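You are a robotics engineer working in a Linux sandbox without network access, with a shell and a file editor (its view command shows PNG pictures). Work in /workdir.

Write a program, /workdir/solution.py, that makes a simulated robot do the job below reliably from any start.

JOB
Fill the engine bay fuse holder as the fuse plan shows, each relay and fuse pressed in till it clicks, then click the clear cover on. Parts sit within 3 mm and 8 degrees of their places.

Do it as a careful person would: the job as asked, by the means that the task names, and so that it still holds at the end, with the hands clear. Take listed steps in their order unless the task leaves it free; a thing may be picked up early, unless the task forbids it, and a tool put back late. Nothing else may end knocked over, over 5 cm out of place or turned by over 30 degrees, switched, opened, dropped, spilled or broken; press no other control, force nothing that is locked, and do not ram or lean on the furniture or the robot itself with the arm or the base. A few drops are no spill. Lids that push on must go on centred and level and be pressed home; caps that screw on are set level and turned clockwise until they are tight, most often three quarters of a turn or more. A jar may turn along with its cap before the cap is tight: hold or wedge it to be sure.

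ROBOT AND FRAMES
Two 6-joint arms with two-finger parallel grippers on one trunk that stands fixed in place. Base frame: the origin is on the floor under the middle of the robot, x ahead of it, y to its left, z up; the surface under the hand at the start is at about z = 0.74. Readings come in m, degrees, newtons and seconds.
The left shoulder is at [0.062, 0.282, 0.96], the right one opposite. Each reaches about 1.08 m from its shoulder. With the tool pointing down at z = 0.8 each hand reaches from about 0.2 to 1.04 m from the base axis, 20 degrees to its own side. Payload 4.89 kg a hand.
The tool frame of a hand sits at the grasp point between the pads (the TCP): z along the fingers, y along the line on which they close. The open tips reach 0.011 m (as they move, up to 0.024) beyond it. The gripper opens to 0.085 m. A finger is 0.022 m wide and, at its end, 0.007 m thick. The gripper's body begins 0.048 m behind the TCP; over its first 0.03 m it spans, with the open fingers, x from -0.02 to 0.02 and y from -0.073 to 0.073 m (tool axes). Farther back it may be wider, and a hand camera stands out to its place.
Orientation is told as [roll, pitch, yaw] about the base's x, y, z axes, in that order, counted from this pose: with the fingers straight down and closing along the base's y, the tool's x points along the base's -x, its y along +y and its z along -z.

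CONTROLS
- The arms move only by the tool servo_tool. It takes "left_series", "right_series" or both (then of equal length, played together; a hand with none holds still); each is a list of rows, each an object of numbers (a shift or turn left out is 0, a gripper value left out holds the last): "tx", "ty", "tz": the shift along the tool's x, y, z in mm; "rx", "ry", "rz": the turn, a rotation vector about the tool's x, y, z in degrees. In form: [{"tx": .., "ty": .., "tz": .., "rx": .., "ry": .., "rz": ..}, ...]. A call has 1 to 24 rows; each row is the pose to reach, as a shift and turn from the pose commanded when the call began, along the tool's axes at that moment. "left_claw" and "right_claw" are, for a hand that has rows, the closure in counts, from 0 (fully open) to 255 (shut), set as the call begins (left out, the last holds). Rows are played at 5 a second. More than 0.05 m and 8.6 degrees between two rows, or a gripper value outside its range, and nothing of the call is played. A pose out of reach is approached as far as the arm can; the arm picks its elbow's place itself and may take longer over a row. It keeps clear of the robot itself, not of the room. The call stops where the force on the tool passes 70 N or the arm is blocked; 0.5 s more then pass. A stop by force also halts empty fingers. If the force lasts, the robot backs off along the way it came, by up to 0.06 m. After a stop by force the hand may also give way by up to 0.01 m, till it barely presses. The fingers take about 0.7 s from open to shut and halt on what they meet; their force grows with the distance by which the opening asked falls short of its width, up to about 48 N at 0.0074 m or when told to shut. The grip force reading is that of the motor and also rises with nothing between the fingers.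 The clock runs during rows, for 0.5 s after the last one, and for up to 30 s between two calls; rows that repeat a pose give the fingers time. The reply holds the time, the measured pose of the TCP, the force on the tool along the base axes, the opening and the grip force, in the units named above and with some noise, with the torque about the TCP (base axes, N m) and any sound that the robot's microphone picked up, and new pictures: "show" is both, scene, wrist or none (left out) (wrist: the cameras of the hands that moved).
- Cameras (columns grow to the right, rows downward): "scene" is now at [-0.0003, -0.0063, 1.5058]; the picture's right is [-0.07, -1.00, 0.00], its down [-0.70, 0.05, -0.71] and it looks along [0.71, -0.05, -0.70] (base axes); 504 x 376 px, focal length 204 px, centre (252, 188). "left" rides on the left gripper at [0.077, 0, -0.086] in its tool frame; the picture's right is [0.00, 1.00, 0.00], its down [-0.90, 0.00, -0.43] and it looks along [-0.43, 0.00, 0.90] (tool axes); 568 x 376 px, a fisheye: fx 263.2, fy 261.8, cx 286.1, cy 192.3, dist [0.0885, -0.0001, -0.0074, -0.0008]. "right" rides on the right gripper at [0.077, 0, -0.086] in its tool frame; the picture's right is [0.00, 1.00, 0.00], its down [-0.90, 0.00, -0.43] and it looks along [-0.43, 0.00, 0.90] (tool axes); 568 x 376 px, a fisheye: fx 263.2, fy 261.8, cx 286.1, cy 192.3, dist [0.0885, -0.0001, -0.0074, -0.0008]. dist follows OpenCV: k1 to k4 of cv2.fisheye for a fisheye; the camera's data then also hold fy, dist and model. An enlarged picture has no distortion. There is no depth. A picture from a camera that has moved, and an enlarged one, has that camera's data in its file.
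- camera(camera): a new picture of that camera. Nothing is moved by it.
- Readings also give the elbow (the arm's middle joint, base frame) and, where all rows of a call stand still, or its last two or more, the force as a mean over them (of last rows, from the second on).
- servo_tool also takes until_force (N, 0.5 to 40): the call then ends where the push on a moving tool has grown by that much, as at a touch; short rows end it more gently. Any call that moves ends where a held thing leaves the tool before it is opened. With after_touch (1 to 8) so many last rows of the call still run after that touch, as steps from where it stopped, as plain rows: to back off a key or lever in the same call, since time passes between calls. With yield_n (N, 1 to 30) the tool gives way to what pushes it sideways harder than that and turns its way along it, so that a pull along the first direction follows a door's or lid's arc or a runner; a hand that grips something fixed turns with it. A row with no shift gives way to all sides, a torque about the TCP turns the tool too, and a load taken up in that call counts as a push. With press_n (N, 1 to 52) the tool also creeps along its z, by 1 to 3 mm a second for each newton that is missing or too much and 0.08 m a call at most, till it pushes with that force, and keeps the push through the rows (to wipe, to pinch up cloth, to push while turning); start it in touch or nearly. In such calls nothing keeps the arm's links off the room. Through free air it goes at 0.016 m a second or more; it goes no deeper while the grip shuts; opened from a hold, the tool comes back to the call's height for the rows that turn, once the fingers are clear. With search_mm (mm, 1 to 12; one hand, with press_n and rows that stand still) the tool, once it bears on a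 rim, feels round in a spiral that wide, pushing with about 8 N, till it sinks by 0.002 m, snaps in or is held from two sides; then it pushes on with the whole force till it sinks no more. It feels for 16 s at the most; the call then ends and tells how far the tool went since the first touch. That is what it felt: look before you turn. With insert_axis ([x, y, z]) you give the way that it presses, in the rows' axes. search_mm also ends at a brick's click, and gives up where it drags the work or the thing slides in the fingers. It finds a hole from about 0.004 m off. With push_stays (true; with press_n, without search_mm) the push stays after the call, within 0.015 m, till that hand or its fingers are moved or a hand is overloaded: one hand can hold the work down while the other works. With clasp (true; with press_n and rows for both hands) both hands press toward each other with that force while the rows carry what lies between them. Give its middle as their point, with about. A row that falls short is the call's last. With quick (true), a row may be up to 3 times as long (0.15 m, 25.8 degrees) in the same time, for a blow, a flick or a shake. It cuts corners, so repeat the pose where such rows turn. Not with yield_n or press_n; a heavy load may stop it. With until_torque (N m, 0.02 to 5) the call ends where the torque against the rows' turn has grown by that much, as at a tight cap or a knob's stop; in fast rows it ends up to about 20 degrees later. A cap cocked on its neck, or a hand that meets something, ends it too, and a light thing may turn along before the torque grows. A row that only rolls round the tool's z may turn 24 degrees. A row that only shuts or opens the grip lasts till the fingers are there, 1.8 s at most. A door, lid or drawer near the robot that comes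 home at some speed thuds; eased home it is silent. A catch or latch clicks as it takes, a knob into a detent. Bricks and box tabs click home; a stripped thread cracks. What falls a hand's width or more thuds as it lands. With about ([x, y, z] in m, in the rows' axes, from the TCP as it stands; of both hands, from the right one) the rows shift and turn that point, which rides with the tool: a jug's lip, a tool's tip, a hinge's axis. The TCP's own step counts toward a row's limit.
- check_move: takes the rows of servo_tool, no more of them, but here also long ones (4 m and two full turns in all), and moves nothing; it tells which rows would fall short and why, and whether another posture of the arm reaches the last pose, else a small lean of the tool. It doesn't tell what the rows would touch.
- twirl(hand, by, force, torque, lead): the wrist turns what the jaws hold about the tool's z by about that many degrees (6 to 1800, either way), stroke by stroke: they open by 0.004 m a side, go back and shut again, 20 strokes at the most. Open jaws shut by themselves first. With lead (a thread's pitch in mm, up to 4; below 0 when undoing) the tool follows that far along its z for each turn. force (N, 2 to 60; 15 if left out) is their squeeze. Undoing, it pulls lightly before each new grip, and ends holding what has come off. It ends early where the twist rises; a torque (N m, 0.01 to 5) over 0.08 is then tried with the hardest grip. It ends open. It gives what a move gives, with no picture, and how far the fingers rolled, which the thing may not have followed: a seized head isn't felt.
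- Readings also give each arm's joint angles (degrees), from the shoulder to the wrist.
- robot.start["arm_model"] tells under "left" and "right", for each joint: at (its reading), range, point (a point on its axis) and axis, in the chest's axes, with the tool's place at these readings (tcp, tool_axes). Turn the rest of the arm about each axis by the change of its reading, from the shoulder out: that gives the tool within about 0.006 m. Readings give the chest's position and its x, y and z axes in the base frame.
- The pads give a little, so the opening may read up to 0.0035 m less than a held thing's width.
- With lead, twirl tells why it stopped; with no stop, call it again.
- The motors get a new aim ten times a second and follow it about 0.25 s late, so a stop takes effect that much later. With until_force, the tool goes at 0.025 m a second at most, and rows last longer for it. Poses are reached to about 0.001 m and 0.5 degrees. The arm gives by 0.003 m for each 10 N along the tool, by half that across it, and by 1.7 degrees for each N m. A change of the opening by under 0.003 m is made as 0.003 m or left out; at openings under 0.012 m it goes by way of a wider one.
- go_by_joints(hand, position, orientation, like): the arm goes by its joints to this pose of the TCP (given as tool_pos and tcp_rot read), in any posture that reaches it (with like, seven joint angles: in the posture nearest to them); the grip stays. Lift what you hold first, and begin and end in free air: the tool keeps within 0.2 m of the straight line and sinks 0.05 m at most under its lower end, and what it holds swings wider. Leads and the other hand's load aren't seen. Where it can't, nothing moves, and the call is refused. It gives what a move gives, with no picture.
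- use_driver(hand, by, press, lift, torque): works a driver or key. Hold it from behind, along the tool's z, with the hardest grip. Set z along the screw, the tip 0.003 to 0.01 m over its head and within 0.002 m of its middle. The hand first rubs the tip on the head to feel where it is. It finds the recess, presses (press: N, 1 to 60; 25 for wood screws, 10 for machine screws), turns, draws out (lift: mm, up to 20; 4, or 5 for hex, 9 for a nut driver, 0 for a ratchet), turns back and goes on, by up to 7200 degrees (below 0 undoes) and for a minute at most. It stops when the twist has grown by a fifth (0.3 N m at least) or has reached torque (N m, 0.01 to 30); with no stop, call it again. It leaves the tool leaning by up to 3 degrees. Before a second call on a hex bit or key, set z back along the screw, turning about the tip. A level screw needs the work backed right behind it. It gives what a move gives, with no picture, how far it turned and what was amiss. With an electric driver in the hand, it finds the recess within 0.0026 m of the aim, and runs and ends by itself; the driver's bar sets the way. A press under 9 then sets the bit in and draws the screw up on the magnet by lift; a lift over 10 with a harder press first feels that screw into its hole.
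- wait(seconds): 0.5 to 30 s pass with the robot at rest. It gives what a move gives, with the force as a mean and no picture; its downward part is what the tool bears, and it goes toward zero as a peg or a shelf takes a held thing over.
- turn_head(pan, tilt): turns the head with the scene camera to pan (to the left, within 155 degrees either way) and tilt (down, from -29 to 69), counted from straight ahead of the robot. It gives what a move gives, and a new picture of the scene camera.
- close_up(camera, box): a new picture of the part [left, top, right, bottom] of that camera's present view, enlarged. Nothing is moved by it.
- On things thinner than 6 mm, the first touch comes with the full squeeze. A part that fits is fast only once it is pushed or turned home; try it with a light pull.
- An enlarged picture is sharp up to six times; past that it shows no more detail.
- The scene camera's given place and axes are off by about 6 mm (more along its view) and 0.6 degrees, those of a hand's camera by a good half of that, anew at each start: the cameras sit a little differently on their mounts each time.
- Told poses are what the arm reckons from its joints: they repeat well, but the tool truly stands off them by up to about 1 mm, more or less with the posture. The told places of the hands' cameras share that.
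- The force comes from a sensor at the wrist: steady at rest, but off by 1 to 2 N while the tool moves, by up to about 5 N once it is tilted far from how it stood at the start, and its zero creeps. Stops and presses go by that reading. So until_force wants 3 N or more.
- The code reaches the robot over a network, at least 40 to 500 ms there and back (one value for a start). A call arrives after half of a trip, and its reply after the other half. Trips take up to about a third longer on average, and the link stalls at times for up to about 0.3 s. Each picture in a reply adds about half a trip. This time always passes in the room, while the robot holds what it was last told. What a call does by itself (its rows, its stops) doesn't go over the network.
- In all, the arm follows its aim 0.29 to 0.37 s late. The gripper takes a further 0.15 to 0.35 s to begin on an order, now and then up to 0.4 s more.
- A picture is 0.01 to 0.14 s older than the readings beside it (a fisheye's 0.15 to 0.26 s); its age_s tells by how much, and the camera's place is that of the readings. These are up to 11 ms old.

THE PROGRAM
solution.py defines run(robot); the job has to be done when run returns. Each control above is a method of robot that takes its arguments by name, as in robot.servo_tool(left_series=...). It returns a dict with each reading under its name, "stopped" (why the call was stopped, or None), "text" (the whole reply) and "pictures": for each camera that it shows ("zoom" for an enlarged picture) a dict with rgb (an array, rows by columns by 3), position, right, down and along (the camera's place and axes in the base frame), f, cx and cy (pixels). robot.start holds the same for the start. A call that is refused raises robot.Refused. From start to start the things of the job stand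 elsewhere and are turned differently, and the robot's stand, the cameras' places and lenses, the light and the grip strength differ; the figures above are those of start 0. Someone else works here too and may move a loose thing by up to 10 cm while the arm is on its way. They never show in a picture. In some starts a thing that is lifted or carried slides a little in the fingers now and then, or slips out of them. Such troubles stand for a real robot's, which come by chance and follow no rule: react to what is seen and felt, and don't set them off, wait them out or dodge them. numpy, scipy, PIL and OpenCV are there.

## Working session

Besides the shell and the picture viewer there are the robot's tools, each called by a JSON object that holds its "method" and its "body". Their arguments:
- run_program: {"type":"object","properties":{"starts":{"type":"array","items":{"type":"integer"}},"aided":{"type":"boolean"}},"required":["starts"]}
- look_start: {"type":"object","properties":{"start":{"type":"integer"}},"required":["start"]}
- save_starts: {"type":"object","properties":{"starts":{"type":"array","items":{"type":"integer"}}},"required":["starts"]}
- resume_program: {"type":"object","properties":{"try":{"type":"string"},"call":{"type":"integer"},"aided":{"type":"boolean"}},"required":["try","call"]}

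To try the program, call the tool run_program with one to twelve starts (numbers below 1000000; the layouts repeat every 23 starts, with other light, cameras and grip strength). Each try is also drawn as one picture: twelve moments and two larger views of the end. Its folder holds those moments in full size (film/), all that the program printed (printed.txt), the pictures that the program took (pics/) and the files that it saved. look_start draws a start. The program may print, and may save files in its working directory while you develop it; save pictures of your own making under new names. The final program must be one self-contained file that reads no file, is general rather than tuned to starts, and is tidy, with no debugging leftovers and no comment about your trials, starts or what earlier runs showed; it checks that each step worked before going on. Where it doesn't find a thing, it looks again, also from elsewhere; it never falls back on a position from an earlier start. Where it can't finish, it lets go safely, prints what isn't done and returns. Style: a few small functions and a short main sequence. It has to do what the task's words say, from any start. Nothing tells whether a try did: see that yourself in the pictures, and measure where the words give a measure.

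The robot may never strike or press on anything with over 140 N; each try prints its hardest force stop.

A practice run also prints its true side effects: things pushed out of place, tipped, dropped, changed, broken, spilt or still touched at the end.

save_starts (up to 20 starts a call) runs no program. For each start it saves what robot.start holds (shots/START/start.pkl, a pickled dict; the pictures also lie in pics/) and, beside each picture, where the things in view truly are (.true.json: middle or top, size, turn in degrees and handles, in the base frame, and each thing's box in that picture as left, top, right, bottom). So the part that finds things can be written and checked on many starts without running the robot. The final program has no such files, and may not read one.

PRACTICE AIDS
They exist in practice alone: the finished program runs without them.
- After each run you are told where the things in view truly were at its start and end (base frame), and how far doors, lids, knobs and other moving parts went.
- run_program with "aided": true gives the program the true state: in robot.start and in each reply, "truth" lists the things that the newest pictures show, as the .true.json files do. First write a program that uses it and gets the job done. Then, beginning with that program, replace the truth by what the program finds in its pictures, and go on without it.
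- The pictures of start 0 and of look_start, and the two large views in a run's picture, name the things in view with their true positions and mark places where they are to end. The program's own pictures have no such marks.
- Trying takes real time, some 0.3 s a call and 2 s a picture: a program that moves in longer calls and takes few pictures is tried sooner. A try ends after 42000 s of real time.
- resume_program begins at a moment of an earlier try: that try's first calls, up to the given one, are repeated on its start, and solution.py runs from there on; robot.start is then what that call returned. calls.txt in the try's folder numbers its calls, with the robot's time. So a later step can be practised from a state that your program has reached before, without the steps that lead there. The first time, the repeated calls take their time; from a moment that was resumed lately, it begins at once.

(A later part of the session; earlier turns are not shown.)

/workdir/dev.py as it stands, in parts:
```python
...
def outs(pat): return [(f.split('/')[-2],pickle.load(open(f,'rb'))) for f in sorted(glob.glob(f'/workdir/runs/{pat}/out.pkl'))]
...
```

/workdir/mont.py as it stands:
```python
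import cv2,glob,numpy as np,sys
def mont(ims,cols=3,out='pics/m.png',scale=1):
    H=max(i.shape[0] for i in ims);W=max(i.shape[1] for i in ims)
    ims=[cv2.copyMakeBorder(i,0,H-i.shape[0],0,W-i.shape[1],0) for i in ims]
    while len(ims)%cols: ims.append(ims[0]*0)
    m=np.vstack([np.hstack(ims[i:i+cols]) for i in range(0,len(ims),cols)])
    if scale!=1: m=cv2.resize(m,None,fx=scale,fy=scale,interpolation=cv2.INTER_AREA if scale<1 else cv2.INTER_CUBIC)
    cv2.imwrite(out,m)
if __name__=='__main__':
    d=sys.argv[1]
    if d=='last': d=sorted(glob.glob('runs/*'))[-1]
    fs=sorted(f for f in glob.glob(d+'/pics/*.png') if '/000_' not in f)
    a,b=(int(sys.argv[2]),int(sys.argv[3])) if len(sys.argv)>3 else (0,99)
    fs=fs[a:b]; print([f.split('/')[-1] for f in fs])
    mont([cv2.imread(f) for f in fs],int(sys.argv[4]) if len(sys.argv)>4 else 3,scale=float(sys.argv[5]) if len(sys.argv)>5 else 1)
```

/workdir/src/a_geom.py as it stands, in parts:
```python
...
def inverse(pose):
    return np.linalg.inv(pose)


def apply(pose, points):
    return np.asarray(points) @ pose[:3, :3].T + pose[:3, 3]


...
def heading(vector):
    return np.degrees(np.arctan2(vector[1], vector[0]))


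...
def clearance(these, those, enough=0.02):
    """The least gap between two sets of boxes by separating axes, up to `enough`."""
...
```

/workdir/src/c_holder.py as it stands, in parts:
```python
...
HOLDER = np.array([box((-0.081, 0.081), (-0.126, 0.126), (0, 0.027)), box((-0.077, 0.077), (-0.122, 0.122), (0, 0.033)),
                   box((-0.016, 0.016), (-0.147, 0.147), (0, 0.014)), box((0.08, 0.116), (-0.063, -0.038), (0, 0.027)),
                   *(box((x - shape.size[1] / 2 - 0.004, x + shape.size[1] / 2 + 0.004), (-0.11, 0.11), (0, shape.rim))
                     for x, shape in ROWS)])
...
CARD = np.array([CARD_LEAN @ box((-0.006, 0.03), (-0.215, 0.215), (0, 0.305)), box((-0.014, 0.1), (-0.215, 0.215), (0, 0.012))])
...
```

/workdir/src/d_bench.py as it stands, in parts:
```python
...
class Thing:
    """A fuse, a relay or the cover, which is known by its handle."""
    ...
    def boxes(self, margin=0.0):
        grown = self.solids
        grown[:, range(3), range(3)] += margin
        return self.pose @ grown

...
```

```bash
cd /workdir && cat src/e_see.py
```

```text
# ---------------------------------------------------------------- finding the loose things

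HUES = {"red": (1.36, 0.06), "orange": (0.52, -0.95), "yellow": (0.16, -1.21),
        "green": (-0.97, -0.55), "blue": (-0.6, 0.67), "pink": (0.56, 0.34)}
EDGES = np.array([[np.roll((t, a, b), axis) for t in np.linspace(-0.75, 0.75, 7)]
                  for axis in range(3) for a in (-1, 1) for b in (-1, 1)])
FAINT_EDGE_BONUS, LEAST_SCORE = 0.12, 0.78
ATTITUDES = (frame(roll=90), frame(), frame(pitch=90), frame(roll=180))


def tones(rgb):
    """Red over green, blue over green and brightness, all as logarithms."""
    log = np.log(rgb + 8)
    return np.stack([log[..., 0] - log[..., 1], log[..., 2] - log[..., 1], log.mean(-1)], -1)


def against_table(view, table):
    """The picture's tones less those of the bare table, which is fitted as a smooth background."""
    tone = tones(cv2.GaussianBlur(view.rgb, (0, 0), 1.0))
    v, u = np.indices(table.shape) / len(table) - 0.5
    terms = np.stack([u * 0 + 1, u, v, u * u, u * v, v * v], -1)
    samples, basis = tone[::5, ::5][table[::5, ::5]], terms[::5, ::5][table[::5, ::5]]
    fitted = np.zeros((6, 3))
    fitted[0] = np.median(samples[samples[:, 2] >= np.median(samples[:, 2])], 0)
    for limit in (1.5, 1, 1):
        bare = np.all(np.abs(samples - basis @ fitted) <= limit * np.array([0.04, 0.04, 0.18]), 1)
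        damping = np.diag([0, 1, 1, 3, 3, 3]) * 0.002 * bare.sum()
        fitted = np.linalg.lstsq(basis[bare].T @ basis[bare] + damping, basis[bare].T @ samples[bare], rcond=None)[0]
    return tone - terms @ fitted


def colour_masks(tone):
    """For each colour, the masks in which a thing of it may show; a black relay that glares is partly grey."""
    chroma, brightness = tone[..., :2], tone[..., 2]
    hues = np.array(list(HUES.values()))
    strength = np.linalg.norm(hues, axis=1)
    along = chroma @ (hues.T / strength)
    masks = {name: [(along.argmax(-1) == i) & (along[..., i] > 0.33 * strength[i])] for i, name in enumerate(HUES)}
    dull = np.linalg.norm(chroma - [0.04, 0.08], axis=-1) < 0.16
    black = dull & (brightness < -0.6 - 4 * np.maximum(0, 0.08 - chroma.sum(-1)))
    grey = dull & (brightness > -0.6) & (chroma @ [0.3, 1] > 0.055)
    handle = dull & (brightness < -0.5) & (chroma[..., 0] > 0)
    return dict(masks, black=[black, black | grey], grey=[grey, black | grey], clear=[handle])


def patches(view, mask, width):
    """The middle and the filled mask of each patch that could be a part this wide."""
    scale = view.scale(view.on_level(view.centre, TABLE + 0.02))
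    small, large = (cv2.getStructuringElement(cv2.MORPH_ELLIPSE, (2 * round(r * scale) + 1,) * 2) for r in (0.0015, 0.28 * width))
    solid = binary_fill_holes(cv2.morphologyEx(mask.astype(np.uint8), cv2.MORPH_CLOSE, small)).astype(np.uint8)
    count, labels, stats, middles = cv2.connectedComponentsWithStats(cv2.morphologyEx(solid, cv2.MORPH_OPEN, large))
    areas = [stats[i, 4] / view.scale(view.on_level(middles[i], TABLE + 0.02)) ** 2 for i in range(count)]
    return [(middles[i], (labels == i).astype(np.float32)) for i in range(1, count)
            if 1.5e-4 < areas[i] < 4e-3 and mask[labels == i].mean() > 0.55]


def body(shape, inset=0.0002):
    x, y, z = np.array(shape.size) / 2 - inset
    return box((-x, x), (-y, y), (shape.pins - z, z))


def visible_edges(view, solid):
    """Points along the box's edges that face the camera, their outward normals in the picture,
    their weights, and whether they lie on its silhouette."""
    eye = apply(inverse(solid), view.pose[:3, 3])
    faces = (EDGES[:, 0] + EDGES[:, -1]) / 2 * eye > 1
    points = apply(solid, EDGES[faces.any(1)])
    pixels = view.project(points)
    normals = (pixels[:, -1] - pixels[:, 0]) @ [[0, 1], [-1, 0]]
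    length = np.linalg.norm(normals, axis=1) + 1e-6
    normals *= (np.sign(np.sum(normals * (pixels[:, 0] - view.project(solid[:3, 3])), 1)) / length)[:, None]
    on_top = points[..., 2].min(1) > solid[2, 3]
    return points, normals[:, None], length * np.where(on_top, 1, 0.5), faces[faces.any(1)].sum(1) == 1


def match(view, tone, patch, solid, span, step, yaws):
    """Slide and turn a box till its edges lie on steps of tone and it holds the patch; gives the pose and its score."""
    scale, centre = view.scale(solid[:3, 3]), solid[:3, 3]
    tone = cv2.GaussianBlur(tone * [2.5, 2.5, 1], (0, 0), 0.3 * step * scale).astype(np.float32)
    across = max(0.7 * step * scale, 1.0)

    def score(places, yaw):
        turned = frame(centre, yaw) @ frame(-centre) @ solid
        points, normals, weights, rim = visible_edges(view, turned)
        pixels = view.project(points + (places - centre)[..., None, None, :])
        steps = np.nan_to_num(sample(tone, pixels + across * normals) - sample(tone, pixels - across * normals))
        contrast = np.linalg.norm(steps.mean(-2), axis=-1)
        inside, outside = (np.nan_to_num(sample(patch, pixels + side * scale * normals)).mean(-1) for side in (-0.003, 0.003))
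        return (contrast / (contrast + 0.2) + rim * (0.3 * inside - 0.6 * outside)) @ weights / weights.sum()

    pose, best = search(score, centre, (span, span), step, yaws)
    return pose @ frame(-centre), best


def label_cue(view, tone, pose, shape):
    """Above zero if the top end shows print, the more so if that reads upright; below zero if it shows none."""
    width, thickness, height = shape.size
    eye = apply(inverse(pose), view.pose[:3, 3]) - [0, 0, height / 2]
    facing = eye[2] / np.linalg.norm(eye)
    grid = [[(x * width, y * thickness, height / 2) for x in np.linspace(-0.26, 0.26, 21)] for y in np.linspace(0.38, -0.38, 12)]
    brightness = view.sample(tone[..., 2], apply(pose, grid))
    if facing < 0.05 or np.isnan(brightness).any():
        return 0
    printed = np.clip(brightness[:, 5:-5].std(1).mean() / 0.025 - 1.5, -1, 1)
    upper, lower = brightness.std(1).reshape(2, -1).mean(1)
    return min(1, facing * view.scale(pose[:3, 3]) / 600) * printed + 0.3 * (facing > 0.6) * np.sign(upper - lower)


def pin_cue(view, tone, pose, shape):
    """From 0 to 1: how clearly two thin blades stick out of the bottom end of a lying relay."""
    if not shape.pins or abs(pose[2, 2]) > 0.5:
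        return 0
    side = np.cross(pose[:3, 2], UP)
    points = np.array([[[apply(pose, (0, 0, z)) + s * side + level * UP for s in np.arange(-28, 29) / 2000]
                        for z in (-0.016, -0.017, -0.018)] for level in (-0.0085, 0.0085)])
    seen = view.sample(np.where(view.covered([pose @ body(shape, -0.0018)]), np.nan, tone[..., 2]), points)
    ridge = np.abs(np.nan_to_num(seen[..., 5:-5] - (seen[..., :-10] + seen[..., 10:]) / 2).mean(1))
    return np.clip(min(ridge[:, :13].max(), ridge[:, -13:].max()) / 0.05 - 0.5, 0, 1)


def shade(view, tone, thing):
    """Black or grey, by a relay's top face, which may glare, and the darkest face that is in view."""
    solid = thing.pose @ body(thing.shape)
    eye, sight = apply(inverse(solid), view.pose[:3, 3]), view.pose[:3, 3] - solid[:3, 3]
    facing = np.abs(sight @ thing.pose[:3, :3]) / np.linalg.norm(sight)
    grid = list(itertools.product(np.linspace(-0.6, 0.6, 5), repeat=2))
    faces = np.array([np.median(view.sample(tone[..., 2], apply(solid, [np.roll((np.sign(eye[axis]), *p), axis) for p in grid])))
                      for axis in range(3)])
    return "black" if 2 * faces[np.abs(thing.pose[2, :3]).argmax()] + faces[facing > 0.3].min() < -1.3 else "grey"


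def rough_pose(view, tone, middle, patch, thing):
    """The thing's pose after moving it under the patch and trying all ways to turn it, and its score."""
    centre = (thing.pose @ body(thing.shape))[:3, 3] + 0.002 * UP
    pose = frame(view.on_level(middle, centre[2]) - centre) @ thing.pose
    change, score = match(view, tone, patch, pose @ body(thing.shape), 0.006, 0.002, np.arange(0, 180, 10))
    return change @ pose, score


def identify_cover(view, tone, middle, patch):
    """The cover whose handle is this patch, fitted by the edges of its shell, and its score."""
    pose, handle = rough_pose(view, tone, middle, patch, Thing("clear", None).resting((0, 0), frame()))
    change, shell = match(view, tone, 0 * patch, pose @ SHELL, 0.002, 0.001, np.arange(-3, 4))
    return Thing("clear", change @ pose), handle + shell / 2


def identify(view, tone, middle, patch, colour, known):
    """The part of this colour that best explains the patch, and its score; `known` things settle ties."""
    shape, found = SHAPES[colour], []
    if shape is HANDLE:
        return identify_cover(view, tone, middle, patch)
    for attitude in ATTITUDES:
        rough, _ = rough_pose(view, tone, middle, patch, Thing(colour, None).resting((0, 0), attitude))
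        for quarter in (0, 90) if shape is RELAY else (0,):
            centre = (rough @ body(shape))[:3, 3]
            pose = frame(centre, quarter) @ frame(-centre) @ rough
            change, score = match(view, tone, patch, pose @ body(shape), 0.0008, 0.0008, (-3, 0, 3))
            for flip in (frame(), frame(yaw=180), frame(pitch=180), frame(roll=180)):
                variant = change @ pose @ frame(UP * shape.pins / 2) @ flip @ frame(-UP * shape.pins / 2)
                if abs(variant[2, 3] - pose[2, 3]) < 0.001:
                    cues = label_cue(view, tone, variant, shape) + pin_cue(view, tone, variant, shape)
                    cues += 0.2 * variant[2, 1] - 0.2 * abs(variant[2, 0])
                    familiar = any(distance(k.pose, variant) < 0.008 and angle(k.pose, variant) < 20 for k in known)
                    found.append((score + 0.1 * (cues + 0.3 * familiar), variant))
    score, pose = max(found, key=lambda pair: pair[0])
    if colour in HUES:
        return Thing(colour, pose), score
    return Thing(shade(view, tone, Thing(colour, pose)), pose), score + FAINT_EDGE_BONUS


def sightings(bench, arm, view, colours, known=()):
    """The things of these colours that lie free on the table in this view, each with its score."""
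    pixels = np.moveaxis(np.indices(view.rgb.shape[:2])[::-1], 0, -1)
    x, y, _ = np.moveaxis(apply(inverse(bench.holder), view.on_level(pixels, TABLE + 0.012)), -1, 0)
    around = (x > BENCH_X[0] - 0.015) & (x < BENCH_X[1] + 0.015) & (np.abs(y) < BENCH_Y[1])
    around &= ~view.covered([*bench.card @ CARD, *(thing.boxes(0.002)[0] for thing in bench.seated.values())])
    bare = around & (x > BENCH_X[0]) & ~view.covered([*bench.holder @ HOLDER, *arm.pose @ hand_boxes(round(arm.gap, 3))[4:]])
    tone = against_table(view, bare)
    masks = colour_masks(tone)
    found = [identify(view, tone, middle, patch, colour, known) for colour in colours for mask in masks[colour]
             for middle, patch in patches(view, mask & (around if colour in HUES else bare), SHAPES[colour].size[1])]
    fixed = bench.holder @ np.concatenate([HOLDER, SURROUNDINGS])
    return [(thing, score) for thing, score in found
            if thing.colour in colours and score > LEAST_SCORE and clearance(thing.boxes(-0.005)[0], fixed) > 0 and not overlap(thing, bench.holder @ HOLDER)]


def overlap(thing, boxes):
    return clearance(thing.boxes(-0.005), boxes) <= 0


def best_of(found, needed):
    """The best sightings that do not overlap, no more of a colour than are needed."""
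    things = []
    for thing, _ in sorted(found, key=lambda pair: -pair[1]):
        taken = sum(other.colour == thing.colour for other in things)
        if taken < needed.count(thing.colour) and not any(overlap(thing, other.boxes()) for other in things):
            things.append(thing)
    return things


def read_plan(view, card):
    """The colour of each square of the plan, judged against the white paper around it."""
    tone = tones(view.rgb)
    square, paper = (np.median(view.sample(tone, apply(card, cell_frames(half))), 1) for half in (0.0165, 0.0255))
    wanted = []
    for (_, shape), (*chroma, brightness) in zip(SOCKETS, square - np.median(paper, 0)):
        hues = [name for name in HUES if SHAPES[name] is shape]
        vivid = max(hues, key=lambda name: np.dot(chroma, HUES[name]) / np.linalg.norm(HUES[name]))
        wanted.append(vivid if np.linalg.norm(chroma) > 0.18 else "black" if brightness < -0.75 else "grey")
    return wanted
```

```bash
cd /workdir && cat src/f_plan.py
```

```text
# ---------------------------------------------------------------- planning

SLACK, CARRY_HEIGHTS = 0.01, (0.045, 0.062, 0.088, 0.115)
BACK = frame((0, 0, -0.04))


@dataclass
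class Move:
    """One pick and place; `grip` is the tool's pose in the thing's frame, `seat` the place of the plan that it fills."""
    arm: Arm
    thing: Thing
    grip: np.ndarray
    goal: np.ndarray
    seat: int = None
    gripped: bool = False

    @property
    def width(self):
        return np.abs(self.grip[:3, 1]) @ self.thing.shape.size

    @property
    def load(self):
        return inverse(self.grip) @ self.thing.solids


def grips(shape, ups, sunk=0.0, axes=(0, 1, 2), slides=(0,)):
    """Grips, plainest first, that keep the fingertips off the floor whichever of the axes `ups` points up."""
    middle = -np.sum(ups, 0) / np.linalg.norm(np.sum(ups, 0))
    for slide, tilt, axis, sign in itertools.product(slides, (0, 8, -8, 15, -15, 22, -22, 30, -30, 40, -40), axes, (1, -1)):
        closing = sign * np.eye(3)[axis]
        along = Rotation.from_rotvec(closing * tilt, degrees=True).apply(middle)
        if np.abs(np.dot(ups, closing)).max() > 0.5 or np.dot(ups, along).max() > -0.49:
            continue
        across = np.cross(closing, along)
        tip = UP * (axis != 2) * shape.pins / 2 + 0.002 * along + slide * across
        for up in ups:
            floor = sunk + 0.0025 - np.abs(up) @ shape.size / 2
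            tip += up * max(0, floor + FINGER * abs(across @ up) - tip @ up)
        grip = frame(tip - tip_length(shape.size[axis]) * along)
        grip[:3, :3] = np.stack([across, closing, along], 1)
        yield grip


def aloft(tool, load=(), height=CARRY_HEIGHTS[2]):
    """The tool raised till the fingers and their load are this high over the table."""
    return raised(tool, max(0, TABLE + height - lowest(tool @ np.array([*hand_boxes(0), *load]))))


def workable(move, pose, obstacles):
    """Can the arm come to, hold and leave the thing at this pose?"""
    tool = pose @ move.grip
    if not move.arm.reaches([tool, tool @ BACK, aloft(tool @ BACK), aloft(tool, move.load)]):
        return False
    way = np.array([tool, tool @ frame((0, 0, -0.02)), tool @ BACK, raised(tool, 0.03), aloft(tool, move.load)])
    return clearance(way[:, None] @ hand_boxes(move.width + SLACK), obstacles) > 0.0005


def can_pick(bench, move, pose, obstacles):
    """Is the grip workable, with a view from above, and not one that has failed there before?"""
    tool = pose @ move.grip
    sight = apply(tool @ BACK, CAMERA) - pose[:3, 3]
    failed = any(distance(tool, other) < 0.003 and angle(tool, other) < 5 for other in bench.failed)
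    return sight[2] > 0.62 * np.linalg.norm(sight) and not failed and workable(move, pose, obstacles)


def insertions(bench, thing, obstacles):
    """The ways to hold the thing that work at one of its seats."""
    shape = thing.shape
    holds = grips(shape, [UP], 0 if shape is HANDLE else shape.depth, axes=(1,))
    moves = [Move(arm, thing, grip, pose, seat) for grip in holds
             for arm in sorted(bench.arms, key=lambda arm: -arm.side * thing.pose[1, 3])
             for seat, pose in bench.seats(thing, arm.holder)]
    return [move for move in moves if workable(move, move.goal, obstacles)]


def first_move(bench, thing, pose, count, endings, obstacles):
    """The first of `count` moves that bring the thing from this pose to one of the endings, or None."""
    if count == 1:
        return next((move for move in endings if can_pick(bench, move, pose, obstacles)), None)
    attitude, slides = np.eye(4), (0,)
    if count > moves_needed(pose):
        attitude, slides = pose, (0, 0.005, -0.005, 0.01, -0.01)
    elif count == 3:
        attitude = frame(roll=90)
    holds = [Move(arm, thing, grip, pose) for grip in grips(thing.shape, np.round([pose[2, :3], attitude[2, :3]]), slides=slides)
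             for arm in sorted(bench.arms, key=lambda arm: -arm.side * pose[1, 3])]
    holds = list(itertools.islice((move for move in holds if can_pick(bench, move, pose, obstacles)), 6))
    near = (pose[:3, 3] + 2 * bench.holder[:3, 3]) / 3
    for there in itertools.islice(bench.spots(thing, attitude, near), 180 if holds else 0):
        move = next((move for move in holds if workable(move, there.pose, obstacles)), None)
        if move and first_move(bench, thing, there.pose, count - 1, endings, obstacles):
            return replace(move, goal=there.pose)
    return None


def moves_needed(pose):
    """One move seats an upright thing; each quarter turn that it lacks takes another."""
    return round(2 - pose[2, 2])


def next_move(bench, things):
    """The next move for the thing that is easiest to seat, or None."""
    things = sorted(things, key=lambda thing: (moves_needed(thing.pose), distance(thing.pose, bench.holder @ frame((-0.2, 0, 0)))))
    for extra, thing in itertools.product((0, 1), things):
        obstacles = bench.obstacles(thing)
        endings = insertions(bench, thing, obstacles)
        move = endings and first_move(bench, thing, thing.pose, moves_needed(thing.pose) + extra, endings, obstacles)
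        if move:
            return move
    return None
```

```bash
cd /workdir && cat src/g_work.py src/h_main.py src/x_log.py
```

```text
# ---------------------------------------------------------------- getting about and looking

def travel(bench, arm, goal, gap=None, load=(), but=None):
    """Go over everything to a pose, a load as low as may be, by way of the table's free front if need be."""
    arm.aim, solids = arm.pose, np.array([*hand_boxes(gap or arm.gap), *load])
    obstacles = [solid for solid in bench.obstacles(but) if clearance(aloft(arm.aim, load) @ solids, solid) > 0.003]
    for detour, height in itertools.product(range(3), CARRY_HEIGHTS if len(load) else CARRY_HEIGHTS[2:]):
        start, end = aloft(arm.aim, load, height), aloft(goal, load, height)
        front = [frame((bench.holder[0, 3] - 0.16 - pose[0, 3], 0, 0.03)) @ pose for pose in (start, end)]
        upright = [tool_pose(pose[:3, 3], heading(pose[:3, 1]) - 90) for pose in front]
        stops = [start, *([], front, upright)[detour], end]
        path, fine = ([pose for a, b in zip(stops, stops[1:]) for pose in arm.line(a, b, *steps)] for steps in ((), (0.01, 4)))
        if arm.reaches(path, spare=0) and clearance(np.array(fine)[:, None] @ solids, obstacles) > 0.003:
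            break
    else:
        raise Blocked(f"the {arm.name} arm has no free way")
    arm.go(arm.line(arm.aim, start, 0.02) + [start] + path + [end] + arm.line(end, goal, 0.02) + [goal] * 2, gap)
    if distance(arm.pose, goal) > 0.001 or angle(arm.pose, goal) > 0.6:
        arm.aim = arm.pose
        arm.go([goal] * 3)


def park(bench, but=None):
    for arm in bench.arms:
        if arm is not but and distance(arm.pose, arm.home) > 0.02:
            travel(bench, arm, arm.home)


def look_down(bench, arm, target, reach=0.42, yaw=0, lean=0):
    """A view of a point in the holder's frame from above, leaning further where the arm's reach needs it."""
    park(bench, but=arm)
    target = apply(bench.holder, target)
    away = heading(target - arm.shoulder)
    for pitch in range(lean, 55, 5):
        pose = frame(target, away, -pitch) @ tool_pose((0, 0, 0), yaw - away) @ frame(-CAMERA - reach * np.array([-0.15, 0, 0.99]))
        if arm.reaches([pose]) and clearance(pose @ hand_boxes(OPEN), bench.obstacles()) > 0.005:
            travel(bench, arm, pose, OPEN)
            field = [(-0.55, -0.95, 1), (0.55, 0.1, 1)] if reach > 0.3 else [(-0.5, -0.6, 1), (0.5, 0.2, 1)]
            return arm.look(apply(arm.pose @ arm.lens, field))
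    raise Blocked(f"the {arm.name} arm cannot look at {target.round(2)}")


def look_ahead(bench, pan):
    """Find the card and the holder with the head camera, and read the plan."""
    wide = bench.robot.turn_head(pan=pan, tilt=36)["pictures"]["scene"]
    middle = apply(frame(yaw=pan), (0.95, 0, TABLE))
    view = zoom(bench.robot, "scene", wide, apply(frame(middle) @ box((-0.2, 0.2), (-0.38, 0.38), (0, 0.21)), CORNERS))
    bench.card, match_of_card = locate_card(view, middle + [0.1, 0, 0], (0.15, 0.35), 0.008, np.arange(-32, 33, 4))
    if match_of_card < 0.04:
        raise Blocked("the plan is not in view")
    bench.wanted = read_plan(view, bench.card) + ["clear"]
    bench.holder = locate_sockets(view, locate_body(view, middle - [0.08, 0, 0], (0.12, 0.3))[0], 0.05, 12)


def measure_holder(bench, arm):
    """Find the holder and the card as this arm reckons them, and how its camera sits."""
    view = look_down(bench, arm, (0.1, 0, 0))
    bench.holder = locate_sockets(view, bench.holder, 0.05, 6)
    views = [look_down(bench, arm, (0, arm.side * y, 0.047), reach, yaw, lean)
             for y, reach, yaw, lean in ((0, 0.26, 0, 15), (0.03, 0.2, 90, 0), (0.03, 0.2, -90, 0), (0.03, 0.17, 0, 35))]
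    arm.mount, arm.holder, misfit = calibrate(views, bench.holder)
    if misfit > 0.0006:
        raise Blocked(f"the {arm.name} hand does not see the sockets clearly")
    arm.holder[2, 3] = TABLE
    bench.holder, view.pose = arm.holder, view.told @ arm.mount
    bench.card, _ = locate_card(view, bench.card[:3, 3], (0.028, 0.024), 0.004, heading(bench.card[:, 0]) + np.array([-2, 0, 2]))


def get_bearings(bench):
    for arm in bench.arms:
        arm.go(arm.line(arm.aim, arm.home))
    for pan in (0, 10, -10):
        try:
            look_ahead(bench, pan)
            for arm in bench.arms:
                measure_holder(bench, arm)
            return
        except Blocked as trouble:
            print(f"Looking again: {trouble}.")
            park(bench)
    raise Blocked("the holder and its plan were not found")


def survey(bench):
    """Find all that is still to be seated, looking again from other places while something is missing."""
    needed, found = bench.missing(), []
    for far, near, inner, outer in ((0.1, -0.09, 0.14, 0.44), (0.15, -0.03, 0.03, 0.3)):
        for arm in bench.arms:
            for x, y in ((far, inner), (far, outer), (near, outer), (near, inner)):
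                view = look_down(bench, arm, (x, arm.side * y, 0))
                found += sightings(bench, arm, view, dict.fromkeys(needed), bench.loose)
        things = best_of(found, needed)
        if len(things) == len(needed):
            break
    bench.loose = things


def inspect(bench, arm, thing):
    """Correct the thing's pose by a close look."""
    view = arm.look([corner for solid in thing.boxes(0.022) for corner in apply(solid, CORNERS)])
    found = [pair for pair in sightings(bench, arm, view, [thing.colour], [thing]) if distance(pair[0].pose, thing.pose) < 0.02]
    if not found:
        raise Blocked(f"the {thing} is not where it was")
    thing.pose = best_of(found, [thing.colour])[0].pose


# ---------------------------------------------------------------- moving things

def lower(arm, goal):
    """Go toward a pose, the last of the way slowly, and stop at a touch."""
    near = raised(goal, min(0.008, arm.aim[2, 3] - goal[2, 3]))
    arm.play(arm.line(arm.aim, near, 0.005) + arm.line(near, goal, 0.0015) + [goal], until_force=5)


def press(arm, forces, **options):
    """Push straight down with the hardest grip, more and more firmly, and tell whether it clicked."""
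    for force in forces:
        down = (arm.aim[:3, :3].T @ -UP).tolist()
        if "snap" in arm.play([arm.aim] * 6, gap=0, press_n=force, insert_axis=down, **options)["text"]:
            return True
    return False


def let_go(move):
    arm = move.arm
    arm.play([arm.aim] * 2, move.width + SLACK)
    arm.play(arm.line(arm.aim, arm.aim @ BACK, 0.012))


def holding(move):
    return move.gripped and abs(move.arm.gap - move.width) < 0.0028


def height_over_goal(move):
    return (move.arm.pose @ inverse(move.grip))[2, 3] - move.goal[2, 3]


def pick(bench, move):
    """Look once more from close by and grip the thing; False if it lies otherwise than was planned for."""
    arm, thing = move.arm, move.thing
    planned = thing.pose
    park(bench, but=arm)
    travel(bench, arm, planned @ move.grip @ BACK, move.width + SLACK)
    inspect(bench, arm, thing)
    if distance(thing.pose, planned) > 0.004 or angle(thing.pose, planned) > 8 or not workable(move, thing.pose, bench.obstacles(thing)):
        return False
    tool = thing.pose @ move.grip
    before = tool @ frame((0, 0, -0.035))
    if arm.play(arm.line(arm.aim, before, 0.005) + arm.line(before, tool, 0.005) + [tool], until_force=7)["stopped"]:
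        raise Blocked(f"the fingers met something at the {thing}")
    move.grip = move.grip @ frame((inverse(tool) @ arm.pose)[:3, 3] * [1, 0, 1])
    arm.play([tool] * 2, gap=0 if thing.shape is HANDLE else move.width - 0.004)
    move.gripped = True
    if not holding(move):
        raise Blocked(f"the fingers did not close on the {thing}")
    return True


def carry(bench, move, height):
    """Bring the thing over its goal and lower it till it touches."""
    travel(bench, move.arm, raised(move.goal @ move.grip, height), load=move.load, but=move.thing)
    lower(move.arm, raised(move.goal @ move.grip, -0.002))
    if not holding(move):
        raise Blocked(f"the {move.thing} has left the fingers")


def set_down(bench, move):
    carry(bench, move, 0.042)
    if height_over_goal(move) > 0.005:
        raise Blocked(f"something is in the way of the {move.thing}")
    move.thing.pose = move.goal
    let_go(move)


def push_home(move):
    """Press on the thing's top with the shut fingertips, and tell whether it is home then."""
    arm, tool = move.arm, move.goal @ move.grip
    fingertip = apply(tool, (-FINGER * np.sign(round(tool[2, 0], 1)), 0, tip_length(0)))
    touch = frame(apply(move.goal, UP * move.thing.shape.size[2] / 2) - fingertip) @ tool
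    arm.go(arm.line(arm.aim, raised(touch, 0.02), 0.01) + [raised(touch, 0.02)] * 4, gap=0)
    lower(arm, touch)
    home = press(arm, (30, 42, 52)) or arm.pose[2, 3] < touch[2, 3] + 0.001
    arm.play(arm.line(arm.aim, raised(touch, 0.03), 0.012))
    return home


def insert(bench, move):
    """Put the thing into its seat and press it till it clicks, in the fingers or else with their tips."""
    arm, thing, depth = move.arm, move.thing, move.thing.shape.depth
    carry(bench, move, depth + 0.008)
    clicked = press(arm, (14,))
    if not clicked and height_over_goal(move) > depth - 0.003:
        clicked = press(arm, (14,), search_mm=4)
        if not clicked and height_over_goal(move) > depth - 0.003:
            raise Blocked(f"the {thing} does not enter its seat")
    clicked = clicked or press(arm, (24, 34, 44))
    let_go(move)
    if not clicked and not push_home(move):
        bench.proud.append(thing)
    bench.loose.remove(thing)
    thing.pose, bench.seated[move.seat] = move.goal, thing


def put_back(bench, move):
    """After a mishap, set what is still held down where it came from, and open the fingers."""
    if holding(move):
        try:
            carry(bench, replace(move, goal=move.thing.pose), 0.042)
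        except Blocked:
            lower(move.arm, raised(move.arm.aim, TABLE - lowest(move.arm.aim @ move.load)))
    let_go(move)


# ---------------------------------------------------------------- the job

MOVE_LIMIT, MISHAP_LIMIT = 120, 12


def carry_out(bench, move):
    """Make the move; False after a mishap, when the hand is empty again but things may have moved."""
    tool = move.thing.pose @ move.grip
    try:
        if pick(bench, move):
            (set_down if move.seat is None else insert)(bench, move)
        else:
            bench.failed.append(tool)
        return True
    except Blocked as trouble:
        print(f"Looking again: {trouble}.")
        bench.failed.append(tool)
        put_back(bench, move)
        return False


def seat_all(bench):
    """Seat the relays and fuses, and the cover once all of them are home."""
    mishaps = 0
    for _ in range(MOVE_LIMIT):
        cover_is_due = bench.missing() == ["clear"] and not bench.proud
        move = next_move(bench, [thing for thing in bench.loose if (thing.shape is HANDLE) == cover_is_due])
        if not move or mishaps == MISHAP_LIMIT:
            return
        if not carry_out(bench, move):
            mishaps += 1
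            survey(bench)


def report(bench):
    undone = [f"the {Thing(colour, None)} is not in its place" for colour in bench.missing()]
    undone += [f"the {thing} has not clicked" for thing in bench.proud]
    print("Not done: " + "; ".join(undone) + "." if undone else "The holder is filled and the cover is on.")


def run(robot):
    bench = Bench(robot)
    try:
        get_bearings(bench)
        survey(bench)
        seat_all(bench)
        park(bench)
    except (Blocked, robot.Refused) as trouble:
        print(f"Stopped: {trouble}.")
    report(bench)


import pickle,time
LOG=[]; LAST={}; LINE=[]; TXT=[]
def note(*a): LINE.append(' '.join(f'{1000*x:.1f}' if isinstance(x,float) else str(x) for x in a))
def flush():
    if LINE: TXT.append(' | '.join(LINE)); del LINE[:]
class Tap:
    def __init__(s,r): s.r=r; s.start=r.start; s.Refused=r.Refused; s.n=0
    def __getattr__(s,k):
        def f(**kw):
            rep=getattr(s.r,k)(**kw); s.n+=1
            if 'truth' in rep and rep.get('pictures'): LAST['truth']=rep['truth']
            LAST['rep']=rep
            if rep.get('stopped') and 'until_force' not in kw or 'left the tool' in str(rep.get('stopped')): note('STOP',s.n,str(rep['stopped'])[:60])
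            if 'thud' in rep.get('text',''): note('THUD',s.n)
            return rep
        return f
def keep(tag,view,arm=None,**kw):
    d=dict(vars(view)); d['rgb']=cv2.imencode('.png',view.rgb.astype(np.uint8))[1]
    LOG.append(dict(tag=tag,view=d,truth=LAST.get('truth'),arm=arm and arm.name,tool=arm and arm.pose,gap=arm and arm.gap,n=LAST['bench'].robot.n,**kw))
def things_of(truth):
    return [Thing(o['name'].split()[0],frame(o['centre'],o['yaw'],0,o.get('tilt',0))) for o in truth or [] if 'relay' in o['name'] or 'cartridge' in o['name']]
def wrap(f):
    old=globals()[f.__name__[1:]]; globals()[f.__name__[1:]]=lambda *a,**k:f(old,*a,**k)
def state(b): return dict(holder=b.holder,card=b.card,wanted=b.wanted,seated={i:(t.colour,t.pose) for i,t in b.seated.items()},loose=[(t.colour,t.pose) for t in b.loose],arms={a.name:(a.mount,a.holder) for a in b.arms})
@wrap
def _sightings(old,bench,arm,view,colours,known=()):
    r=old(bench,arm,view,colours,known)
    keep(LAST.get('tag','survey'),view,arm,colours=list(colours),known=[(t.colour,t.pose) for t in known],found=[(t.colour,t.pose,s) for t,s in r],state=state(bench))
    if LAST.get('tag')=='inspect': note('s',*[f'{s:.2f}' for _,s in r])
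    return r
@wrap
def _inspect(old,bench,arm,thing):
    LAST['tag']='inspect'; p=thing.pose
    try: old(bench,arm,thing)
    finally: LAST['tag']='survey'
    note('seen',distance(p,thing.pose),round(angle(p,thing.pose)))
    T=[t for t in things_of(LAST.get('truth')) if t.colour==thing.colour and distance(t.pose,thing.pose)<0.02]
    if T and (distance(T[0].pose,thing.pose)>0.002 or angle(T[0].pose,thing.pose)>6): note('ERR',distance(T[0].pose,thing.pose),round(angle(T[0].pose,thing.pose)))
@wrap
def _read_plan(old,view,card):
    keep('scene',view); return old(view,card)
@wrap
def _calibrate(old,views,guess):
    m,h,e=old(views,guess)
    for v in views: keep('cal',v,guess=guess)
    note('cal',guess[:2,3].round(3),h[:3,3].round(4),round(heading(h[:,0]),2).item().__repr__(),e); flush(); return m,h,e
@wrap
def _survey(old,bench):
    flush(); old(bench); note(bench.robot.n,'survey',len(bench.loose),'of',len(bench.missing())); flush()
    LOG.append(dict(tag='bench',n=bench.robot.n,**state(bench)))
@wrap
def _carry_out(old,bench,move):
    flush(); LOG.append(dict(tag='bench',n=bench.robot.n,**state(bench))); LAST['move']=move
    note(bench.robot.n,move.arm.name[0],move.thing.colour,'I%d'%move.seat if move.seat is not None else 'S' if abs(move.goal[2,2]-move.thing.pose[2,2])<.1 else 'T',round(np.degrees(np.arccos(min(1,-(move.thing.pose@move.grip)[2,2])))))
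    r=old(bench,move)
    if not r: note('MISHAP')
    return r
@wrap
def _lower(old,arm,goal):
    old(arm,goal); note('low',height_over_goal(LAST['move']),'g',arm.gap-LAST['move'].width)
@wrap
def _press(old,arm,forces,**o):
    for f in forces:
        r=old(arm,(f,),**o); note('srch' if o else f'p{f}',height_over_goal(LAST['move']),'*'*r)
        if r: return True
    return False
@wrap
def _get_bearings(old,bench):
    LAST['bench']=bench; old(bench)
@wrap
def _run(old,robot):
    try: old(Tap(robot))
    finally:
        flush(); open('log.txt','w').write('\n'.join(TXT)+'\n'); pickle.dump(LOG,open('out.pkl','wb'))
        print(len(TXT),'lines',sum('MISHAP' in t for t in TXT),'mishaps',sum('left the tool' in t for t in TXT),'slips')
@wrap
def _travel(old,bench,arm,goal,*a,**k):
    if distance(arm.aim,arm.pose)>0.002 or angle(arm.aim,arm.pose)>0.7: note('off',distance(arm.aim,arm.pose),f'{angle(arm.aim,arm.pose):.1f}')
    old(bench,arm,goal,*a,**k)
_go=Arm.go
def go(self,poses,gap=None):
    try: _go(self,poses,gap)
    finally:
        if distance(self.pose,poses[-1])>0.004: note('short',self.robot.n,((self.pose-poses[-1])[:3,3]*1000).round(),f'{angle(self.pose,poses[-1]):.1f}',len(poses),'at',self.pose[:3,3].round(3))
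        if distance(self.pose,poses[-1])>0.02: TXT.append('TEXT '+LAST['rep']['text'].replace('\n',' '))
Arm.go=go
```

```bash
cd /workdir && grep -n "TEXT" -B3 -A3 runs/017_start28/log.txt | cut -c1-1800; echo; tail -5 runs/017_start0/log.txt | cut -c1-400; echo; tail -4 runs/017_start4/log.txt | cut -c1-400; echo; tail -4 runs/017_start9/log.txt | cut -c1-400; cat dev.py t_mock.py ed.py
```

```text
28-303 l blue T 60 | off 13.4 0.1 | s 1.09 | seen 1.2 2 | low 0.2 g 0.1
29-313 l blue I11 8 | s 1.09 | seen 0.7 180
30-316 r black T 45 | s | MISHAP
31:TEXT time_s: 844.1 left_tool_pos: [0.4501, 0.5502, 1.0196] left_tcp_rot: [0.0, 0.0, -0.2] left_force: [-0.3, 0.2, -0.6] left_moment: [-0.05, -0.03, 0.0] left_finger_gap: 0.026 left_finger_force: 0.0 left_joint angles: [-37.5, -11.7, 0.0, 118.6, 106.9, 90.0, -37.7] left_elbow: [-0.004, 0.362, 1.3761] right_tool_pos: [0.7791, -0.3993, 0.838] right_tcp_rot: [-0.1, 44.7, 1.9] right_force: [-1.5, 0.7, -0.8] right_moment: [-0.04, -0.1, 0.11] right_finger_gap: 0.038 right_finger_force: 0.1 right_joint angles: [-7.0, 81.0, 0.0, 1.1, 37.8, 96.3, -6.3] right_elbow: [0.4779, -0.4639, 1.026] right hand out of reach, approached as far as the arm can: row 2 (row 2: joint 3 at its end (1 is at the shoulder); short by 0.015 m and 0.0 degrees) right joints allow a turn about the tool's z of: [180.0, -160.0] chest position: [0.0, -0.0, 0.96] chest axes: [[1.0, 0.0, -0.0001], [0.0, 1.0, 0.0], [0.0001, 0.0, 1.0]] head pan, tilt: [0.1, 36.0]
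32-short 323 [ 329.  151. -182.] 44.7 18 at [ 0.779 -0.399  0.838]

625 l pink T 45 | s 1.22 | seen 0.2 0 | low -0.3 g 0.0
635 r pink I16 8 | s 1.18 | seen 0.5 0 | low 9.8 g 0.0 | p14 4.6  | p24 0.3 *
650 l yellow S 8 | off 11.7 0.5 | s 1.24 | seen 2.1 2 | low -0.3 g 0.0
661 r yellow T 37 | s 1.22 | seen 1.0 0 | low 0.2 g 0.0
674 r yellow I15 0 | s 1.30 | seen 1.0 1 | low 7.4 g 0.0 | p14 4.3  | p24 -0.3 * | off 12.4 0.2

492 l pink T 45 | s 1.11 | seen 0.7 180
495 l pink S 0 | s 1.13 | seen 1.1 0 | low 0.3 g 0.1
505 r pink T 45 | s 1.19 | seen 3.0 2 | low 0.7 g 0.1
516 r pink I16 0 | s 1.22 | seen 0.8 0 | low 6.1 g 0.1 | p14 0.3 * | off 7.0 0.0

482 l pink I13 0 | s 1.23 | seen 1.5 0 | low 7.5 g 0.1 | p14 4.6  | p24 -0.1 *
492 l pink S 0 | off 14.4 0.1 | s 1.12 | seen 1.1 1 | low -0.4 g 0.1
504 l pink T 45 | s 1.23 | seen 1.1 0 | low -0.1 g 0.1
512 r pink I10 0 | s 1.22 | seen 0.5 0 | low 10.0 g 0.1 | p14 5.2  | p24 2.9  | p34 0.0 * | off 19.2 0.1
import glob,pickle,sys,time,os
src=''.join(open(f).read() for f in sorted(glob.glob('/workdir/src/[a-w]_*.py')))
exec(compile(src,'sol','exec'))
from mont import mont
def V(d):
    v=View.__new__(View); v.__dict__.update(d); v.rgb=v.rgb.astype(np.float32); return v
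def outs(pat): return [(f.split('/')[-2],pickle.load(open(f,'rb'))) for f in sorted(glob.glob(f'/workdir/runs/{pat}/out.pkl'))]
def VV(e):
    v=View.__new__(View); v.__dict__.update(e['view']); v.rgb=cv2.imdecode(e['view']['rgb'],1).astype(np.float32); return v
def things_of(truth):
    return [Thing(o['name'].split()[0],frame(o['centre'],o['yaw'],0,o.get('tilt',0))) for o in truth or [] if 'relay' in o['name'] or 'cartridge' in o['name']]
def bgr(v,g=1): return (255*(np.clip(v.rgb,0,255)/255)**g).astype(np.uint8)[...,::-1].copy()
def draw(im,v,b,col=(0,255,255)):
    p=v.project(apply(b,CORNERS))
    for i in range(8):
        for j in range(i):
            if np.abs(CORNERS[i]-CORNERS[j]).sum()==2: cv2.line(im,tuple((p[i]*16).astype(int)),tuple((p[j]*16).astype(int)),col,1,cv2.LINE_AA,4)
from types import SimpleNamespace as NS
_start=pickle.load(open('/workdir/shots/0/start.pkl','rb'))
def bench_from(st):
    b=Bench(NS(start=_start)); b.holder,b.card,b.wanted=st['holder'],st['card'],st['wanted']
    b.seated={i:Thing(*t) for i,t in st['seated'].items()}; b.loose=[Thing(*t) for t in st['loose']]
    for a in b.arms: a.mount,a.holder=st['arms'][a.name]
    return b
def tone_of(e):
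    b=bench_from(e['state']); v=VV(e); got={}
    global against_table
    old=against_table
    def spy(view,bare): got['t']=old(view,bare); return got['t']
    against_table=spy
    sightings(b,NS(pose=e['tool'],gap=e['gap']),v,[]); against_table=old
    return v,got['t']
from dev import *
import dev
PLAN='black black grey orange grey orange red green blue yellow pink blue green pink red yellow pink green clear'.split()
def play(self,poses,gap=None,**o):
    for a,b in zip([self.aim]+list(poses),poses): assert distance(a,b)<0.05 and angle(a,b)<8.6,(distance(a,b),angle(a,b))
    self.pose=self.aim=poses[-1]
    if gap is not None: self.gap=max(gap,CUR[0].width) if CUR else gap
    if 'press_n' in o: return dict(stopped=None,text='snap')
    return dict(stopped=None,text='')
Arm.play=play; CUR=[]
def layout(seed):
    rng=np.random.default_rng(seed); b=Bench(NS(start=dev._start)); hy=rng.choice([-0.07,0.03,0.08])
    b.holder=frame((0.864,hy,TABLE)); b.wanted=PLAN
    while True:
        b.card=frame((rng.uniform(1.0,1.1),hy+rng.uniform(-0.12,0.12),TABLE),rng.uniform(-20,20))
        if clearance(b.card@CARD,b.holder@HOLDER)>0.01: break
    for a in b.arms: a.holder=b.holder; a.pose=a.aim=a.home
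    for c in PLAN[::-1][:1]+PLAN[:-1]:
        for _ in range(5000):
            if c=='clear': p=(rng.uniform(0.8,1.0),hy-rng.uniform(0.2,0.45)); att=frame()
            elif SHAPES[c] is RELAY: p=(rng.uniform(0.61,0.87),hy-rng.uniform(-0.05,0.52)); att=frame(roll=90)
            else: p=(rng.uniform(0.63,1.05),hy+rng.uniform(-0.1,0.52)); att=frame(roll=90)
            t=Thing(c,None).resting(p,frame(yaw=rng.uniform(-180,180))@att)
            if clearance(t.boxes(),np.concatenate([b.holder@HOLDER,b.card@CARD]))>0.006 and (not b.loose or clearance(t.boxes(),np.concatenate([u.boxes() for u in b.loose]))>0.015): break
        b.loose.append(t)
    return b,rng
def fake_inspect(bench,arm,thing):
    if RNG[0].random()<0.7: return
    p=thing.pose[:3,3]; thing.pose=frame(p+[*RNG[0].normal(0,0.0007,2),0],RNG[0].normal(0,1))@frame(-p)@thing.pose
dev.inspect=fake_inspect; dev.survey=lambda b:None; RNG=[]
old=dev.carry_out; N=[0]
def co(b,m): CUR[:]=[m]; N[0]+=1; r=old(b,m); CUR[:]=[]; return r
dev.carry_out=co
if __name__=='__main__':
  for seed in range(int(sys.argv[1]),int(sys.argv[2])):
    b,rng=layout(seed); RNG[:]=[rng]; N[0]=0; t=time.time()
    try: seat_all(b); park(b)
    except Blocked as e: print('STOP',e)
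    print(seed,N[0],round(time.time()-t),'ok' if not b.missing() else ('STUCK',b.holder[1,3],[(u.colour,u.pose[:2,3].round(3).tolist(),round(heading(u.pose[:,0]))) for u in b.loose]),flush=True)
def sub(p,a,b):
    p='/workdir/src/'+p; s=open(p).read(); assert s.count(a)==1,(p,s.count(a),a); open(p,'w').write(s.replace(a,b))
def between(p,a,b,new):
    p='/workdir/src/'+p; s=open(p).read(); i=s.index(a); j=s.index(b,i+1) if b else len(s); open(p,'w').write(s[:i]+new+s[j:])
```

```bash
cd /workdir && cat > t_stuck.py <<'E'
from dev import *
for name,L in outs('017_start*'):
    B=[e for e in L if e['tag']=='bench']
    e=B[0]; h=e['holder']
    print(name,'holder',h[:2,3].round(3),'card',e['card'][:2,3].round(3),round(heading(e['card'][:,0])))
    far=[(c,apply(inverse(h),p[:3,3])[:2].round(3).tolist(),round(heading(p[:,0]))) for c,p in e['loose'] if clearance(Thing(c,p).boxes(),np.concatenate([h@HOLDER,e['card']@CARD]),0.05)<0.03 or p[0,3]>0.98]
    print('   near',far)
    e=B[-1]
    print('   end',[(c,apply(inverse(h),p[:3,3])[:2].round(3).tolist(),round(heading(p[:,0]))) for c,p in e['loose']])
E
python3 t_stuck.py
```

```text
017_start0 holder [ 0.864 -0.07 ] card [1.013 0.02 ] 1
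   near [('orange', [-0.096, -0.156], 41), ('clear', [0.136, -0.3], 153), ('yellow', [0.128, 0.362], 67), ('green', [0.084, 0.154], -104), ('black', [-0.108, -0.089], 8), ('pink', [-0.067, 0.143], -21)]
   end [('yellow', [-0.22, 0.05], 60), ('clear', [0.136, -0.3], 153), ('green', [0.083, 0.154], -104)]
017_start10 holder [ 0.864 -0.02 ] card [ 1.044 -0.103] -4
   near [('red', [-0.116, -0.018], 113), ('green', [0.131, 0.244], -19), ('black', [-0.053, -0.159], 94)]
   end [('clear', [0.004, -0.343], 91)]
017_start11 holder [0.864 0.129] card [1.091 0.214] 8
   near [('grey', [-0.107, -0.112], -175), ('blue', [0.034, 0.184], 58), ('pink', [0.112, 0.025], -8)]
   end [('clear', [0.069, -0.417], 5), ('green', [-0.08, 0.2], -30)]
017_start24 holder [0.864 0.03 ] card [ 1.08  -0.059] 2
   near [('red', [-0.103, 0.11], 134), ('red', [-0.115, 0.029], 163), ('green', [0.157, 0.098], -89), ('pink', [0.178, 0.2], 65)]
   end [('clear', [0.075, -0.414], 79)]
017_start28 holder [0.865 0.08 ] card [ 1.096 -0.018] 4
   near [('red', [-0.108, -0.073], 55), ('clear', [0.064, -0.269], 117), ('red', [0.127, 0.163], 129), ('pink', [-0.125, 0.081], 18)]
   end [('red', [-0.108, -0.073], 55), ('blue', [-0.08, 0.199], -59), ('yellow', [-0.14, -0.001], -180), ('clear', [0.064, -0.269], 117), ('red', [0.127, 0.163], 129), ('black', [-0.157, -0.483], 92), ('pink', [-0.125, 0.081], 18), ('grey', [-0.005, -0.459], 10), ('pink', [-0.215, 0.349], -115), ('pink', [-0.22, -0.001], 60)]
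017_start4 holder [ 0.865 -0.07 ] card [ 1.047 -0.043] -9
   near [('blue', [-0.1, 0.12], 78), ('yellow', [0.05, 0.152], -42), ('pink', [0.157, 0.296], 28)]
   end [('clear', [0.026, -0.42], 83), ('yellow', [0.05, 0.152], -42), ('pink', [-0.14, -0.0], 0)]
017_start6 holder [0.864 0.03 ] card [1.05  0.143] 2
   near [('clear', [0.12, -0.396], 117), ('orange', [-0.111, -0.059], -178), ('yellow', [-0.081, 0.156], 129), ('green', [0.056, 0.166], 32)]
   end [('clear', [0.12, -0.396], 117)]
017_start7 holder [ 0.864 -0.07 ] card [ 1.102 -0.077] 7
   near [('orange', [0.113, -0.124], 150), ('green', [0.14, 0.134], -86), ('pink', [0.163, 0.217], -157), ('pink', [0.166, 0.323], 45)]
   end [('clear', [0.01, -0.423], 94)]
017_start8 holder [ 0.864 -0.021] card [1.081 0.037] 3
   near [('orange', [-0.124, -0.102], 149), ('black', [0.085, -0.153], -96), ('red', [0.129, 0.227], 107), ('red', [-0.094, 0.039], 6)]
   end [('clear', [0.104, -0.376], 72)]
017_start9 holder [ 0.864 -0.069] card [ 1.095 -0.019] 3
   near [('clear', [0.126, -0.367], 168), ('black', [-0.12, -0.01], 140), ('yellow', [0.139, 0.215], 59), ('pink', [0.147, 0.113], -36)]
   end [('clear', [0.126, -0.367], 168), ('pink', [-0.14, 0.05], 0), ('pink', [0.145, 0.113], -41)]
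```

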